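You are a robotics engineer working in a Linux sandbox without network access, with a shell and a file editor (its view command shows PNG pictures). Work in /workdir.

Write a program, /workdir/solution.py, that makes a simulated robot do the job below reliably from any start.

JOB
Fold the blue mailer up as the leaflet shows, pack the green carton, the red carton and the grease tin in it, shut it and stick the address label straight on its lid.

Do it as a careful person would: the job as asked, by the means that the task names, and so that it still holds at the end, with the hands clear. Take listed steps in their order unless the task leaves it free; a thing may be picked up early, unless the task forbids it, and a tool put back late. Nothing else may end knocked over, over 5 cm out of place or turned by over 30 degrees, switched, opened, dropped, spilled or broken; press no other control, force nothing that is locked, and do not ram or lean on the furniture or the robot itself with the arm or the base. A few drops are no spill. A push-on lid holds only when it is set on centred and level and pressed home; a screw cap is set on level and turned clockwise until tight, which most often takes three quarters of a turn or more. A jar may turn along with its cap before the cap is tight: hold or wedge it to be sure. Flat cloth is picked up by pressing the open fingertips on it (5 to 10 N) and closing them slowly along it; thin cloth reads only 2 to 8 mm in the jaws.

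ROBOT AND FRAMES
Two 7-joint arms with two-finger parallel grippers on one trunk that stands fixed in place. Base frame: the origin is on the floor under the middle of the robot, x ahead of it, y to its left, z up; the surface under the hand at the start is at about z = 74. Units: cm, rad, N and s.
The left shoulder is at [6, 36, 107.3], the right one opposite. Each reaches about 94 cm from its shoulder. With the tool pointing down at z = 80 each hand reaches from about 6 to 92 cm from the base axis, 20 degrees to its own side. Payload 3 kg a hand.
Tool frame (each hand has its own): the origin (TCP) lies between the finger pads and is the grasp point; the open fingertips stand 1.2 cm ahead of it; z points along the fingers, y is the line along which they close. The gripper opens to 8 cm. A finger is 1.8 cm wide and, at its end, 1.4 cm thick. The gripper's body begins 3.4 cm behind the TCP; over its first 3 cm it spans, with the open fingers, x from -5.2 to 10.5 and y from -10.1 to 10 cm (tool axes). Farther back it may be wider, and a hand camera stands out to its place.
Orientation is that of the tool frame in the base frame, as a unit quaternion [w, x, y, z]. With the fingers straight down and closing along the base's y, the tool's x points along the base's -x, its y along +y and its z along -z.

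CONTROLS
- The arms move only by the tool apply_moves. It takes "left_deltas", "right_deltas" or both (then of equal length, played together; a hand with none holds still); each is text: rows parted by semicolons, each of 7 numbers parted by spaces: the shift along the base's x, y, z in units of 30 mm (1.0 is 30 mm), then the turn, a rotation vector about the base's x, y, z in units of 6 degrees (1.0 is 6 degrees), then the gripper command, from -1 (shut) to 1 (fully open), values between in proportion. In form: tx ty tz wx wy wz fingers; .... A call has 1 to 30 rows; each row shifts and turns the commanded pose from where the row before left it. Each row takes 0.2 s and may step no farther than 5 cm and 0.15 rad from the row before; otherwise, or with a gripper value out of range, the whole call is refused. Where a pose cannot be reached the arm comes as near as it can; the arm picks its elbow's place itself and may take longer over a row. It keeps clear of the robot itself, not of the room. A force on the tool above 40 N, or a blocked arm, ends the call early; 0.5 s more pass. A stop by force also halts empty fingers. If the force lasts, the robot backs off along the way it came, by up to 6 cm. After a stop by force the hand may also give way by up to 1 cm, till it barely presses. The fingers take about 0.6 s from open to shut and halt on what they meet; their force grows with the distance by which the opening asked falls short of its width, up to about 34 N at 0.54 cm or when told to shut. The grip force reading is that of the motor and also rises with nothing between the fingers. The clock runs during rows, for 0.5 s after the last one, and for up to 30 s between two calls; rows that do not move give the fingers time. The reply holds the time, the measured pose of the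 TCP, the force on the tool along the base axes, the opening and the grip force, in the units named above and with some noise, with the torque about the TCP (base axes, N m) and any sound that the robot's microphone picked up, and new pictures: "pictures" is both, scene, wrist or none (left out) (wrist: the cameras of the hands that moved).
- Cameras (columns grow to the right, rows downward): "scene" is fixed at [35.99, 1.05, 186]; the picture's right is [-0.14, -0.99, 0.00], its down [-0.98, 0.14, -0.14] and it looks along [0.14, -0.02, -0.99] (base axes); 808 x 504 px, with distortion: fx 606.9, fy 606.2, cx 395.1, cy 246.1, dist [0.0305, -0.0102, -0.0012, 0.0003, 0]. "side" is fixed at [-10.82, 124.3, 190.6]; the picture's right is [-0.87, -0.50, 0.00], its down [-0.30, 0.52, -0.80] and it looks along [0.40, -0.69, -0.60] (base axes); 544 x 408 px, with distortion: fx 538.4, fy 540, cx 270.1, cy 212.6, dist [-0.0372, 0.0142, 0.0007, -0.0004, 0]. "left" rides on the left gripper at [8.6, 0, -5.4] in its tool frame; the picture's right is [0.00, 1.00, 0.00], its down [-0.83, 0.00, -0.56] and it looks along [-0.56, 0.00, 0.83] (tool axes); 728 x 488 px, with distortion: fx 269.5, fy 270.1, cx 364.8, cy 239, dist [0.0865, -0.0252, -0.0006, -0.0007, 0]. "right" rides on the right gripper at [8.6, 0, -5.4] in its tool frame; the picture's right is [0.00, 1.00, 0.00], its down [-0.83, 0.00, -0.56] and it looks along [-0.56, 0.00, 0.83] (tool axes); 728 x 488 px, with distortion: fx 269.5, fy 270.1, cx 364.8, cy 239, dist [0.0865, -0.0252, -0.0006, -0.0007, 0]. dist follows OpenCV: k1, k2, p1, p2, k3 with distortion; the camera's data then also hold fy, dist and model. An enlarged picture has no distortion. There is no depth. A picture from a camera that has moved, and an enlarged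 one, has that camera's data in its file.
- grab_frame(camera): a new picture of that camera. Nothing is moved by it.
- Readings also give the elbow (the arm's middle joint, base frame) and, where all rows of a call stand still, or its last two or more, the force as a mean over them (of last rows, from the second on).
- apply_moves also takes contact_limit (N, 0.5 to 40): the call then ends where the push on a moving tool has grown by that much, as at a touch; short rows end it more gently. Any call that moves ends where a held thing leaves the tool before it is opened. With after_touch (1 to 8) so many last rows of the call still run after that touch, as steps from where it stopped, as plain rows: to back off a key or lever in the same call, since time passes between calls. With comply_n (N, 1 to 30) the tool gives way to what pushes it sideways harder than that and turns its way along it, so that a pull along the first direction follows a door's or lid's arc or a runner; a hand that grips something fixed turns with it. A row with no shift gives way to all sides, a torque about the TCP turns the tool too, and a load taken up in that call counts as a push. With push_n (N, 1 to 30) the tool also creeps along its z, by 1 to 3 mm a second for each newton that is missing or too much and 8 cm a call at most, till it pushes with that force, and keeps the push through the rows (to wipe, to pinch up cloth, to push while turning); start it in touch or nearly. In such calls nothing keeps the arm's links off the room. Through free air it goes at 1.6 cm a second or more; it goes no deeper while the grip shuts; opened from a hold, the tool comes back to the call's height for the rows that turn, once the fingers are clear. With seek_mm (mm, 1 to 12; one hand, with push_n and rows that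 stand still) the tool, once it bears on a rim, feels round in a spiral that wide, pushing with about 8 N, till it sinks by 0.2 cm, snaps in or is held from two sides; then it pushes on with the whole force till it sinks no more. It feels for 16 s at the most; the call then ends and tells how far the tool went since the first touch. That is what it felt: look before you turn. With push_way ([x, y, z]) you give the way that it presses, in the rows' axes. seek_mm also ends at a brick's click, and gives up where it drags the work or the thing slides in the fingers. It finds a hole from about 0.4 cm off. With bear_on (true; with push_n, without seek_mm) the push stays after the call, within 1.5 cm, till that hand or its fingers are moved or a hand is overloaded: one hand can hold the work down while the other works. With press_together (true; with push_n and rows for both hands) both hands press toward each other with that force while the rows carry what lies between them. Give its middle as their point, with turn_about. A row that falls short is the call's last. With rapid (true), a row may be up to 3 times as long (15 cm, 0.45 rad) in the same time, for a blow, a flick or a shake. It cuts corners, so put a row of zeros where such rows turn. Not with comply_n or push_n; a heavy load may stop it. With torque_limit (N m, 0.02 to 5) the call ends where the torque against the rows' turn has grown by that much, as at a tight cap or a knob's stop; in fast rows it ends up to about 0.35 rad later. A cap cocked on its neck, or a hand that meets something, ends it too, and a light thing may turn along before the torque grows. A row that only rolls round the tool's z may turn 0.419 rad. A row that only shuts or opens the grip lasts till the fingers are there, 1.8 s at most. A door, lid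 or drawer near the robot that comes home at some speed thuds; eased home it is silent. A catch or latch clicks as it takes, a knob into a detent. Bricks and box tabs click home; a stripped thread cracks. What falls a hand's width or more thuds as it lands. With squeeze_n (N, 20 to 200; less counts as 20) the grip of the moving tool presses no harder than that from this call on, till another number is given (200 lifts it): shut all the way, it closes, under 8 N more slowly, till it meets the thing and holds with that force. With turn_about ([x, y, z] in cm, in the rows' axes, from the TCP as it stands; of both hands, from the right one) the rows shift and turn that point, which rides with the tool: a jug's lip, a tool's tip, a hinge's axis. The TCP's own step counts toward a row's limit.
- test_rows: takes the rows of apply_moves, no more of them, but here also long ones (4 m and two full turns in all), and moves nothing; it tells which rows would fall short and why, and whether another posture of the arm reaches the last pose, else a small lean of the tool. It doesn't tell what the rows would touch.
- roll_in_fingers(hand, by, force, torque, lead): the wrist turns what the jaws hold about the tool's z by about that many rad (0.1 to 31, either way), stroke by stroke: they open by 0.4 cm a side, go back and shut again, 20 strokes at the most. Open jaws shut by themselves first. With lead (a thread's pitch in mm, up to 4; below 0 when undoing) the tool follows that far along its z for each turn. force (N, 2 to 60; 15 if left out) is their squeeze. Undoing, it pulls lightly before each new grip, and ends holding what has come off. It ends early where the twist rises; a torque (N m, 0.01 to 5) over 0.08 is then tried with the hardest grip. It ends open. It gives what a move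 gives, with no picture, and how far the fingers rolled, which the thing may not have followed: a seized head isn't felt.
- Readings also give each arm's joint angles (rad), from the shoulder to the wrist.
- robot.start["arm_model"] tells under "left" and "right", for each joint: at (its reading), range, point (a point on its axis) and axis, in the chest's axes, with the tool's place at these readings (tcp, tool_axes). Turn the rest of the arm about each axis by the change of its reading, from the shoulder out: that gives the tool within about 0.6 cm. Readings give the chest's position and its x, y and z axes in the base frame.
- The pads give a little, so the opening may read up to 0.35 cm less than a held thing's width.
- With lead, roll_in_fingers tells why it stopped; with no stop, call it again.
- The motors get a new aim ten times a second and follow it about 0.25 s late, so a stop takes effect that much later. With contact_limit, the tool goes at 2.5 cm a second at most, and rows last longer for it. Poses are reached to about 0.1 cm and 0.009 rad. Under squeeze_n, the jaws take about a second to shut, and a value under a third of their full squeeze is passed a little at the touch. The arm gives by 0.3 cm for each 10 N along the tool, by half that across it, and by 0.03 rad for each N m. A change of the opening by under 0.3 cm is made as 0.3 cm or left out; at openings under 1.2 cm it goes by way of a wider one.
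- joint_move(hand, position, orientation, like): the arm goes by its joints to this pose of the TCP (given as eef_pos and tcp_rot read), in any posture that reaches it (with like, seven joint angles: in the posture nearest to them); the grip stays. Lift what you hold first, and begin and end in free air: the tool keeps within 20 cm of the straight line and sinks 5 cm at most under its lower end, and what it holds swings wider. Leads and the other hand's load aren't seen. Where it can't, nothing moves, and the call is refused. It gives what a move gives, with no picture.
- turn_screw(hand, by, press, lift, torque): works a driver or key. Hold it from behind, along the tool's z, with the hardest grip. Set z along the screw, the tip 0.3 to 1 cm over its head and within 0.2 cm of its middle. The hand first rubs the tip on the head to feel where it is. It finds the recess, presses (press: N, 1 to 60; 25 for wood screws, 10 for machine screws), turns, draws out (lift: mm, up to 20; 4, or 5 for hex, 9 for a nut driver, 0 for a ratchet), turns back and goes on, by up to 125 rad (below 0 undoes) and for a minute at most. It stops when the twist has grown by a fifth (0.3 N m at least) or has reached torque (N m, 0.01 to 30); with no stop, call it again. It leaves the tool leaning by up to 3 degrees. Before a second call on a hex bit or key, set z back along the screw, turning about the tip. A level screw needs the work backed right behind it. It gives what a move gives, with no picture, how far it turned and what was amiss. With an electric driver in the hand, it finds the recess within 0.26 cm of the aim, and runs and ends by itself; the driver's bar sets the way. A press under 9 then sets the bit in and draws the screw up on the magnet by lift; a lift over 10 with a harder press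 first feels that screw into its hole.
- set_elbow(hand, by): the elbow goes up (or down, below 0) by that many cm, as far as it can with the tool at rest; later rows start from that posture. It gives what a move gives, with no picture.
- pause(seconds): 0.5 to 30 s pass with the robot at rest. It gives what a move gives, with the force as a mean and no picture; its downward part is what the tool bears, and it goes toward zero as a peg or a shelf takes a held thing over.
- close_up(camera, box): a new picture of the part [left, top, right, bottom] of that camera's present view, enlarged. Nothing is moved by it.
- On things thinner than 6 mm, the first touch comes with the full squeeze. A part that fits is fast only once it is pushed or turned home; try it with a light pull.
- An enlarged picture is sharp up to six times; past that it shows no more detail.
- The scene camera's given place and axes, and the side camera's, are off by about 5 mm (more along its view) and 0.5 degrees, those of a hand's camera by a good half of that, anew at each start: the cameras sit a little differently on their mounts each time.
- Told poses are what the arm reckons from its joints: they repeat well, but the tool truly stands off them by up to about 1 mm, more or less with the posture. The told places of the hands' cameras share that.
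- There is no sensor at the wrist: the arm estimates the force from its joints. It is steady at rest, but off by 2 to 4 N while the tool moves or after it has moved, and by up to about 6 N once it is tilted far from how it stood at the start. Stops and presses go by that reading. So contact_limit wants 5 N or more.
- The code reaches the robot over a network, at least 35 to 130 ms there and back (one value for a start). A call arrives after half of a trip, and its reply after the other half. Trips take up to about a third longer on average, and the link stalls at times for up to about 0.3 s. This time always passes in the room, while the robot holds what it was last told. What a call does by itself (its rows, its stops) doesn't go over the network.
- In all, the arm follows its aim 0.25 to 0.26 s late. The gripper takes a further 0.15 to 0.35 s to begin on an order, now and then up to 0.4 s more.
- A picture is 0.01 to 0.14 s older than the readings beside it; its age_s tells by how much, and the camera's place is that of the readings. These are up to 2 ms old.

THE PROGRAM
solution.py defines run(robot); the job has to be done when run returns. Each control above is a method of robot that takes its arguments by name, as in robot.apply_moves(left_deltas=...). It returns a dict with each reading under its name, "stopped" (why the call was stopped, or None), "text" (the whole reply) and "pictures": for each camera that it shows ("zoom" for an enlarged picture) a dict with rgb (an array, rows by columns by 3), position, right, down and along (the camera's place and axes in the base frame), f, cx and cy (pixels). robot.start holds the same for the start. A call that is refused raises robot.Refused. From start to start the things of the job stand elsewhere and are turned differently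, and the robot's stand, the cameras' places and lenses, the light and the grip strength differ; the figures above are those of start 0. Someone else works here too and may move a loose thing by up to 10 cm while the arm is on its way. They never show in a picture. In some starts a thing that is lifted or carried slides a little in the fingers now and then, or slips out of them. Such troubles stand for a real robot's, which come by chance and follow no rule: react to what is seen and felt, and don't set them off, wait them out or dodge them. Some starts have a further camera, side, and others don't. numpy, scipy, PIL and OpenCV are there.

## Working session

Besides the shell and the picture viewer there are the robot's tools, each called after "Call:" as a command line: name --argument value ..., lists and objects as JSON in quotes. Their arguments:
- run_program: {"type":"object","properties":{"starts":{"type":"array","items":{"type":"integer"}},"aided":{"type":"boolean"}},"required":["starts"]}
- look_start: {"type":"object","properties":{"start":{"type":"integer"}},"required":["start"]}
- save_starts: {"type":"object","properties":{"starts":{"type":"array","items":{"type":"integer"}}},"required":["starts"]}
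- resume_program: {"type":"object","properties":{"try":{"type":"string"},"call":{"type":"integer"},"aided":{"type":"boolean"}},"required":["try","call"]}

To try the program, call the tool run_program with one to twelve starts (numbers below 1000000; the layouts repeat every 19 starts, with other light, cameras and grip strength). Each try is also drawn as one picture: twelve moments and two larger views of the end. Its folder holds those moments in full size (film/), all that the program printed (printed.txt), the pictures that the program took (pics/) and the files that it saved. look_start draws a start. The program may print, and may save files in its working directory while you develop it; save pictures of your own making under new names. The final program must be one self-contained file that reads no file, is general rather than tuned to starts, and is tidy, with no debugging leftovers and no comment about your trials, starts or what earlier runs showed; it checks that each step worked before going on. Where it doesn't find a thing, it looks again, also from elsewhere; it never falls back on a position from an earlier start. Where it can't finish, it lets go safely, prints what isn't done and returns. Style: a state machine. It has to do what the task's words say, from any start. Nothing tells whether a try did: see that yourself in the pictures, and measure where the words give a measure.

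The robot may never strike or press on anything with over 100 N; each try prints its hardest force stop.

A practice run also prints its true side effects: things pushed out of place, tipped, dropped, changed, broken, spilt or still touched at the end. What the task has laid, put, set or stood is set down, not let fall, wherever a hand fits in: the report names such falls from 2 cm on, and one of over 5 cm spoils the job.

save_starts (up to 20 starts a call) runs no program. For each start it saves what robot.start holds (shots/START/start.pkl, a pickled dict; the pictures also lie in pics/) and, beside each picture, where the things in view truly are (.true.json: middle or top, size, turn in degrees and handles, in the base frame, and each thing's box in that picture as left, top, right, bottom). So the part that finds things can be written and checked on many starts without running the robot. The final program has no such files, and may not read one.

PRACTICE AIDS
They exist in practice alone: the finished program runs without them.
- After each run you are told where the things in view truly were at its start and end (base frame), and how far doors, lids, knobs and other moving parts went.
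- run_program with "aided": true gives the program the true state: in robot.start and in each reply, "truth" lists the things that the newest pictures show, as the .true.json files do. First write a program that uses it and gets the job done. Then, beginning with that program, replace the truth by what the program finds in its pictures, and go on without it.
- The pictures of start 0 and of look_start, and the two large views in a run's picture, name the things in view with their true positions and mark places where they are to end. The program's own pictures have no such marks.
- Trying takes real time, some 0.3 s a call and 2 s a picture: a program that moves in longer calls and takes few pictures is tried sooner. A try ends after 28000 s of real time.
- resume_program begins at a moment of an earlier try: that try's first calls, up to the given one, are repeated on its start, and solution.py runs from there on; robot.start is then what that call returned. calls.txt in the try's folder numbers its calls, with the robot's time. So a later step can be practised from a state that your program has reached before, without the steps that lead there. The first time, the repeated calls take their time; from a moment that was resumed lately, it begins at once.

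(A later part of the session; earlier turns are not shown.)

Call:
run_program --starts '[32,34,29,33]' --aided true

```text
start 32: the program ran to its end; ended at 752 s after 405 calls; force stops 0; side effects: none; picture: runs/104_start32/film.png
truly, at the start (base frame, cm): blue mailer middle [52.3, -2.0, 74.1], turned -116.0 degrees; green carton middle [54.5, 28.8, 75.6], turned 83.0 degrees; blue mailer inside top [52.7, -2.2, 74.3], turned -116.0 degrees; red carton middle [62.3, 27.9, 75.6], turned 83.0 degrees; grease tin middle [69.8, 27.0, 75.6], turned 83.0 degrees; address label middle [54.0, -44.9, 81.5], turned -76.0 degrees; order board middle [62.5, 27.8, 74.4], turned 83.0 degrees; blue mailer left inner wall middle [61.3, 16.7, 74.1], turned to 0.0 degrees (shut 90.0, open 0.0); blue mailer left front ear middle [49.4, 12.7, 74.1], turned to -0.0 degrees (shut 90.0, open 0.0); blue mailer left wall top middle [59.7, 13.4, 74.1], turned to 0.0 degrees (shut 90.0, open 0.0); blue mailer right lid wing middle [63.7, -20.0, 74.1], turned to 0.0 degrees (shut 90.0, open 0.0); blue mailer right back ear middle [55.2, -16.7, 74.1], turned to 0.0 degrees (shut 90.0, open 0.0); blue mailer left outer wall middle [58.1, 10.0, 74.1], turned to -0.0 degrees (shut 90.0, open 0.0); label feeder middle [58.2, -43.8, 77.7], turned -76.0 degrees; blue mailer lid middle [68.6, -9.8, 74.1], turned to -0.0 degrees (shut 90.0, open 0.0); blue mailer tuck flap middle [76.3, -13.5, 74.1], turned to -0.0 degrees (shut 90.0, open 0.0)
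truly, at the end (base frame, cm): blue mailer middle [57.6, -0.8, 74.1], turned -90.0 degrees; green carton middle [58.2, -3.9, 75.1], turned -179.0 degrees; blue mailer inside top [58.0, -0.8, 74.3], turned -90.0 degrees; red carton middle [58.2, 2.1, 75.1], turned -180.0 degrees; grease tin middle [57.6, -0.9, 76.7], turned -96.0 degrees; address label middle [57.7, -2.8, 81.0], turned -90.0 degrees; label feeder middle [58.2, -43.8, 77.7], turned -76.0 degrees; order board middle [62.5, 27.8, 74.4], turned 83.0 degrees; orange towel middle [74.7, 46.0, 75.9], its own corners [[71.8, 41.2, 74.3], [66.1, 49.6, 74.3], [69.7, 50.9, 78.0], [87.1, 37.6, 74.3]], 36% lying open; blue mailer right wall top middle [57.6, -10.3, 81.1], turned to 83.6 degrees (shut 90.0, open 0.0); blue mailer left wall top middle [57.5, 8.7, 81.1], turned to 81.4 degrees (shut 90.0, open 0.0); blue mailer right outer wall middle [57.6, -10.6, 77.6], turned to 89.6 degrees (shut 90.0, open 0.0); blue mailer right inner wall middle [57.6, -9.9, 77.7], turned to 95.7 degrees (shut 90.0, open 0.0); blue mailer right lid wing middle [57.8, -9.3, 78.3], turned to 93.4 degrees (shut 90.0, open 0.0); blue mailer right front ear middle [54.5, -10.3, 77.5], turned to 89.5 degrees (shut 90.0, open 0.0); blue mailer right back ear middle [60.7, -10.3, 77.4], turned to 89.5 degrees (shut 90.0, open 0.0)
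truly, parts that move: blue mailer left inner wall turns from 90 (shut) to 0 (open) degrees: 0 at the start, 0 to 109.8 on the way, 98 at the end; blue mailer left front ear turns from 90 (shut) to 0 (open) degrees: -0 at the start, -25.7 to 131.6 on the way, 89.5 at the end; blue mailer left wall top turns from 90 (shut) to 0 (open) degrees: 0 at the start, -0.5 to 97 on the way, 81.4 at the end; blue mailer right lid wing turns from 90 (shut) to 0 (open) degrees: 0 at the start, 0 to 158.9 on the way, 93.4 at the end; blue mailer right back ear turns from 90 (shut) to 0 (open) degrees: 0 at the start, -1.2 to 147.7 on the way, 89.5 at the end; blue mailer left outer wall turns from 90 (shut) to 0 (open) degrees: -0 at the start, -0 to 90.4 on the way, 89.7 at the end; blue mailer lid turns from 90 (shut) to 0 (open) degrees: -0 at the start, -2.3 to 91.5 on the way, 91.5 at the end; blue mailer tuck flap turns from 90 (shut) to 0 (open) degrees: -0 at the start, -0 to 117.4 on the way, 88.1 at the end
stick_label: a hand does not get to its aim

start 34: the program ran to its end; ended at 733 s after 398 calls; force stops 0; side effects: none; picture: runs/104_start34/film.png
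truly, at the start (base frame, cm): blue mailer middle [58.1, -3.0, 74.1], turned -80.0 degrees; green carton middle [55.6, 26.7, 75.6], turned 177.0 degrees; blue mailer inside top [58.5, -2.9, 74.3], turned -80.0 degrees; red carton middle [56.0, 34.5, 75.6], turned 177.0 degrees; grease tin middle [56.4, 42.1, 75.6], turned 177.0 degrees; address label middle [64.0, -36.3, 81.5], turned -88.0 degrees; order board middle [56.0, 34.7, 74.4], turned 177.0 degrees; orange towel middle [74.8, 51.0, 75.9], its own corners [[71.8, 46.2, 74.3], [66.2, 54.6, 74.3], [69.7, 55.9, 78.0], [87.1, 42.5, 74.3]], 36% lying open; blue mailer right back ear middle [69.0, -13.2, 74.1], turned to 0.0 degrees (shut 90.0, open 0.0); blue mailer right outer wall middle [60.4, -16.1, 74.1], turned to -0.0 degrees (shut 90.0, open 0.0); blue mailer right wall top middle [61.1, -19.8, 74.1], turned to 0.0 degrees (shut 90.0, open 0.0); blue mailer left inner wall middle [54.5, 17.5, 74.1], turned to 0.0 degrees (shut 90.0, open 0.0); blue mailer right inner wall middle [61.7, -23.5, 74.1], turned to 0.0 degrees (shut 90.0, open 0.0); blue mailer right lid wing middle [77.8, -10.9, 74.1], turned to 0.0 degrees (shut 90.0, open 0.0); blue mailer back wall middle [67.1, -1.4, 74.1], turned to -0.0 degrees (shut 90.0, open 0.0); blue mailer right front ear middle [51.4, -16.4, 74.1], turned to -0.0 degrees (shut 90.0, open 0.0)
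truly, at the end (base frame, cm): blue mailer middle [58.3, -0.3, 74.1], turned -89.0 degrees; green carton middle [59.1, -3.4, 75.1], turned -179.0 degrees; blue mailer inside top [58.7, -0.3, 74.3], turned -89.0 degrees; red carton middle [59.0, 2.6, 75.1], turned -179.0 degrees; grease tin middle [58.4, -0.4, 76.7], turned -2.0 degrees; address label middle [58.5, -2.3, 81.0], turned -90.0 degrees; label feeder middle [68.2, -36.1, 77.7], turned -88.0 degrees; order board middle [56.0, 34.7, 74.4], turned 177.0 degrees; orange towel middle [74.8, 51.0, 75.9], its own corners [[71.8, 46.2, 74.3], [66.2, 54.6, 74.3], [69.7, 55.9, 78.0], [87.1, 42.5, 74.3]], 36% lying open; blue mailer right wall top middle [58.5, -9.9, 81.0], turned to 90.9 degrees (shut 90.0, open 0.0); blue mailer left wall top middle [58.2, 9.2, 81.0], turned to 92.2 degrees (shut 90.0, open 0.0); blue mailer right outer wall middle [58.5, -10.2, 77.6], turned to 89.6 degrees (shut 90.0, open 0.0); blue mailer right lid wing middle [58.6, -9.0, 78.3], turned to 91.2 degrees (shut 90.0, open 0.0); blue mailer right front ear middle [55.3, -9.9, 77.5], turned to 89.5 degrees (shut 90.0, open 0.0); blue mailer right inner wall middle [58.5, -9.5, 77.6], turned to 88.5 degrees (shut 90.0, open 0.0); blue mailer left outer wall middle [58.2, 9.5, 77.6], turned to 89.6 degrees (shut 90.0, open 0.0)
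truly, parts that move: blue mailer right back ear turns from 90 (shut) to 0 (open) degrees: 0 at the start, -1.2 to 144.4 on the way, 89.5 at the end; blue mailer right outer wall turns from 90 (shut) to 0 (open) degrees: -0 at the start, -0 to 90.4 on the way, 89.6 at the end; blue mailer right wall top turns from 90 (shut) to 0 (open) degrees: 0 at the start, 0 to 98 on the way, 90.9 at the end; blue mailer left inner wall turns from 90 (shut) to 0 (open) degrees: 0 at the start, 0 to 106.9 on the way, 87.1 at the end; blue mailer right inner wall turns from 90 (shut) to 0 (open) degrees: 0 at the start, 0 to 109.5 on the way, 88.5 at the end; blue mailer right lid wing turns from 90 (shut) to 0 (open) degrees: 0 at the start, 0 to 156.8 on the way, 91.2 at the end; blue mailer back wall turns from 90 (shut) to 0 (open) degrees: -0 at the start, -0 to 91.1 on the way, 90.9 at the end; blue mailer right front ear turns from 90 (shut) to 0 (open) degrees: -0 at the start, -25.1 to 134.8 on the way, 89.5 at the end
place: the red carton has slipped out of the left hand

start 29: the program ran to its end; ended at 745 s after 380 calls; force stops 0; side effects: none; picture: runs/104_start29/film.png
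truly, at the start (base frame, cm): blue mailer middle [56.6, -2.1, 74.1], turned -100.0 degrees; green carton middle [65.3, 30.2, 75.6], turned -90.0 degrees; blue mailer inside top [57.0, -2.2, 74.3], turned -100.0 degrees; red carton middle [57.5, 30.2, 75.6], turned -90.0 degrees; grease tin middle [49.9, 30.3, 75.6], turned -90.0 degrees; address label middle [54.8, -37.3, 81.5], turned -99.0 degrees; blue mailer right back ear middle [63.3, -15.5, 74.1], turned to 0.0 degrees (shut 90.0, open 0.0); blue mailer right outer wall middle [54.3, -15.2, 74.1], turned to -0.0 degrees (shut 90.0, open 0.0); blue mailer right lid wing middle [72.4, -16.3, 74.1], turned to 0.0 degrees (shut 90.0, open 0.0); blue mailer back wall middle [65.5, -3.7, 74.1], turned to -0.0 degrees (shut 90.0, open 0.0); blue mailer right wall top middle [53.6, -18.9, 74.1], turned to 0.0 degrees (shut 90.0, open 0.0); order board middle [57.3, 30.2, 74.4], turned -90.0 degrees; blue mailer right inner wall middle [52.9, -22.6, 74.1], turned to 0.0 degrees (shut 90.0, open 0.0); blue mailer lid middle [74.3, -5.2, 74.1], turned to -0.0 degrees (shut 90.0, open 0.0); blue mailer left inner wall middle [60.2, 18.4, 74.1], turned to 0.0 degrees (shut 90.0, open 0.0); blue mailer left front ear middle [49.8, 11.3, 74.1], turned to -0.0 degrees (shut 90.0, open 0.0)
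truly, at the end (base frame, cm): blue mailer middle [58.6, 0.2, 74.1], turned -90.0 degrees; green carton middle [59.4, -2.8, 75.1], turned -1.0 degrees; blue mailer inside top [59.0, 0.2, 74.3], turned -90.0 degrees; red carton middle [59.5, 3.2, 75.1], turned 0.0 degrees; grease tin middle [58.8, 0.2, 76.7], turned 89.0 degrees; address label middle [58.8, -1.9, 81.0], turned -90.0 degrees; label feeder middle [59.1, -38.0, 77.7], turned -99.0 degrees; order board middle [57.3, 30.2, 74.4], turned -90.0 degrees; orange towel middle [74.8, 51.0, 75.9], its own corners [[71.8, 46.2, 74.3], [66.2, 54.6, 74.3], [69.7, 55.9, 78.0], [87.1, 42.5, 74.3]], 36% lying open; blue mailer left wall top middle [58.7, 9.7, 81.1], turned to 79.3 degrees (shut 90.0, open 0.0); blue mailer right wall top middle [58.6, -9.3, 81.1], turned to 82.8 degrees (shut 90.0, open 0.0); blue mailer left outer wall middle [58.7, 10.0, 77.6], turned to 89.7 degrees (shut 90.0, open 0.0); blue mailer right outer wall middle [58.6, -9.7, 77.6], turned to 89.6 degrees (shut 90.0, open 0.0); blue mailer left inner wall middle [58.7, 9.3, 77.8], turned to 100.0 degrees (shut 90.0, open 0.0); blue mailer left front ear middle [55.5, 9.7, 77.5], turned to 89.5 degrees (shut 90.0, open 0.0); blue mailer left lid wing middle [58.8, 8.7, 78.3], turned to 94.5 degrees (shut 90.0, open 0.0)
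truly, parts that move: blue mailer right back ear turns from 90 (shut) to 0 (open) degrees: 0 at the start, -1.2 to 144.6 on the way, 89.5 at the end; blue mailer right outer wall turns from 90 (shut) to 0 (open) degrees: -0 at the start, -0 to 90.3 on the way, 89.6 at the end; blue mailer right lid wing turns from 90 (shut) to 0 (open) degrees: 0 at the start, 0 to 158.2 on the way, 92.5 at the end; blue mailer back wall turns from 90 (shut) to 0 (open) degrees: -0 at the start, -0 to 91.1 on the way, 90.9 at the end; blue mailer right wall top turns from 90 (shut) to 0 (open) degrees: 0 at the start, 0 to 99 on the way, 82.8 at the end; blue mailer right inner wall turns from 90 (shut) to 0 (open) degrees: 0 at the start, 0 to 104.6 on the way, 96.6 at the end; blue mailer lid turns from 90 (shut) to 0 (open) degrees: -0 at the start, -2.2 to 91.5 on the way, 91.5 at the end; blue mailer left inner wall turns from 90 (shut) to 0 (open) degrees: 0 at the start, 0 to 110.5 on the way, 100 at the end

start 33: the program ran to its end; ended at 712 s after 384 calls; force stops 0; side effects: none; picture: runs/104_start33/film.png
truly, at the start (base frame, cm): blue mailer middle [51.8, -2.1, 74.1], turned -97.0 degrees; green carton middle [53.8, 49.3, 75.6], turned -32.0 degrees; blue mailer inside top [52.2, -2.1, 74.3], turned -97.0 degrees; red carton middle [49.7, 42.7, 75.6], turned -32.0 degrees; grease tin middle [45.6, 36.3, 75.6], turned -32.0 degrees; address label middle [59.1, -28.8, 81.5], turned -100.0 degrees; order board middle [49.6, 42.5, 74.4], turned -32.0 degrees; blue mailer back wall middle [60.9, -3.1, 74.1], turned to -0.0 degrees (shut 90.0, open 0.0); blue mailer front wall middle [42.8, -1.0, 74.1], turned to 0.0 degrees (shut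 90.0, open 0.0); blue mailer right outer wall middle [50.3, -15.3, 74.1], turned to -0.0 degrees (shut 90.0, open 0.0); blue mailer right back ear middle [59.3, -15.0, 74.1], turned to 0.0 degrees (shut 90.0, open 0.0); blue mailer left outer wall middle [53.3, 11.1, 74.1], turned to -0.0 degrees (shut 90.0, open 0.0); blue mailer left back ear middle [62.1, 8.8, 74.1], turned to 0.0 degrees (shut 90.0, open 0.0); orange towel middle [69.8, 61.0, 75.9], its own corners [[66.8, 56.2, 74.3], [61.2, 64.6, 74.3], [64.7, 65.9, 78.0], [82.1, 52.5, 74.3]], 36% lying open; blue mailer lid middle [69.7, -4.1, 74.1], turned to -0.0 degrees (shut 90.0, open 0.0); blue mailer right front ear middle [41.5, -13.0, 74.1], turned to -0.0 degrees (shut 90.0, open 0.0)
truly, at the end (base frame, cm): blue mailer middle [57.7, 0.0, 74.1], turned -90.0 degrees; green carton middle [58.4, -2.9, 75.1], turned 0.0 degrees; blue mailer inside top [58.1, 0.0, 74.3], turned -90.0 degrees; red carton middle [58.5, 3.0, 75.1], turned 0.0 degrees; grease tin middle [57.7, 0.0, 76.7], turned 148.0 degrees; address label middle [58.0, -1.9, 81.0], turned -89.0 degrees; label feeder middle [63.3, -29.5, 77.7], turned -100.0 degrees; order board middle [49.6, 42.5, 74.4], turned -32.0 degrees; teal swim shirt middle [73.7, -52.9, 77.2], its own corners (two of the hem, then the upper outer ends) [[81.6, -52.5, 74.1], [74.4, -53.3, 74.1], [68.8, -43.1, 74.1], [79.2, -60.6, 74.1]], the middle of its top edge [65.3, -50.7, 74.5], 21% lying open; blue mailer right wall top middle [57.8, -9.5, 81.1], turned to 81.5 degrees (shut 90.0, open 0.0); blue mailer left wall top middle [57.7, 9.5, 81.1], turned to 80.9 degrees (shut 90.0, open 0.0); orange towel middle [69.8, 61.0, 75.9], its own corners [[66.8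, 56.2, 74.3], [61.2, 64.6, 74.3], [64.7, 65.9, 78.0], [82.1, 52.5, 74.3]], 36% lying open; blue mailer right outer wall middle [57.8, -9.9, 77.6], turned to 89.7 degrees (shut 90.0, open 0.0); blue mailer left outer wall middle [57.7, 9.8, 77.6], turned to 89.7 degrees (shut 90.0, open 0.0); blue mailer right inner wall middle [57.8, -9.1, 77.8], turned to 97.8 degrees (shut 90.0, open 0.0); blue mailer right lid wing middle [58.0, -8.6, 78.3], turned to 93.0 degrees (shut 90.0, open 0.0)
truly, parts that move: blue mailer back wall turns from 90 (shut) to 0 (open) degrees: -0 at the start, -0 to 91.1 on the way, 91 at the end; blue mailer front wall turns from 90 (shut) to 0 (open) degrees: 0 at the start, 0 to 144.3 on the way, 89.4 at the end; blue mailer right outer wall turns from 90 (shut) to 0 (open) degrees: -0 at the start, -0 to 90.3 on the way, 89.7 at the end; blue mailer right back ear turns from 90 (shut) to 0 (open) degrees: 0 at the start, -1.2 to 143.4 on the way, 89.5 at the end; blue mailer left outer wall turns from 90 (shut) to 0 (open) degrees: -0 at the start, -0 to 90.4 on the way, 89.7 at the end; blue mailer left back ear turns from 90 (shut) to 0 (open) degrees: 0 at the start, -2.9 to 137.9 on the way, 89.5 at the end; blue mailer lid turns from 90 (shut) to 0 (open) degrees: -0 at the start, -2.3 to 91.5 on the way, 91.5 at the end; blue mailer right front ear turns from 90 (shut) to 0 (open) degrees: -0 at the start, -21.6 to 135.1 on the way, 89.5 at the end
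```

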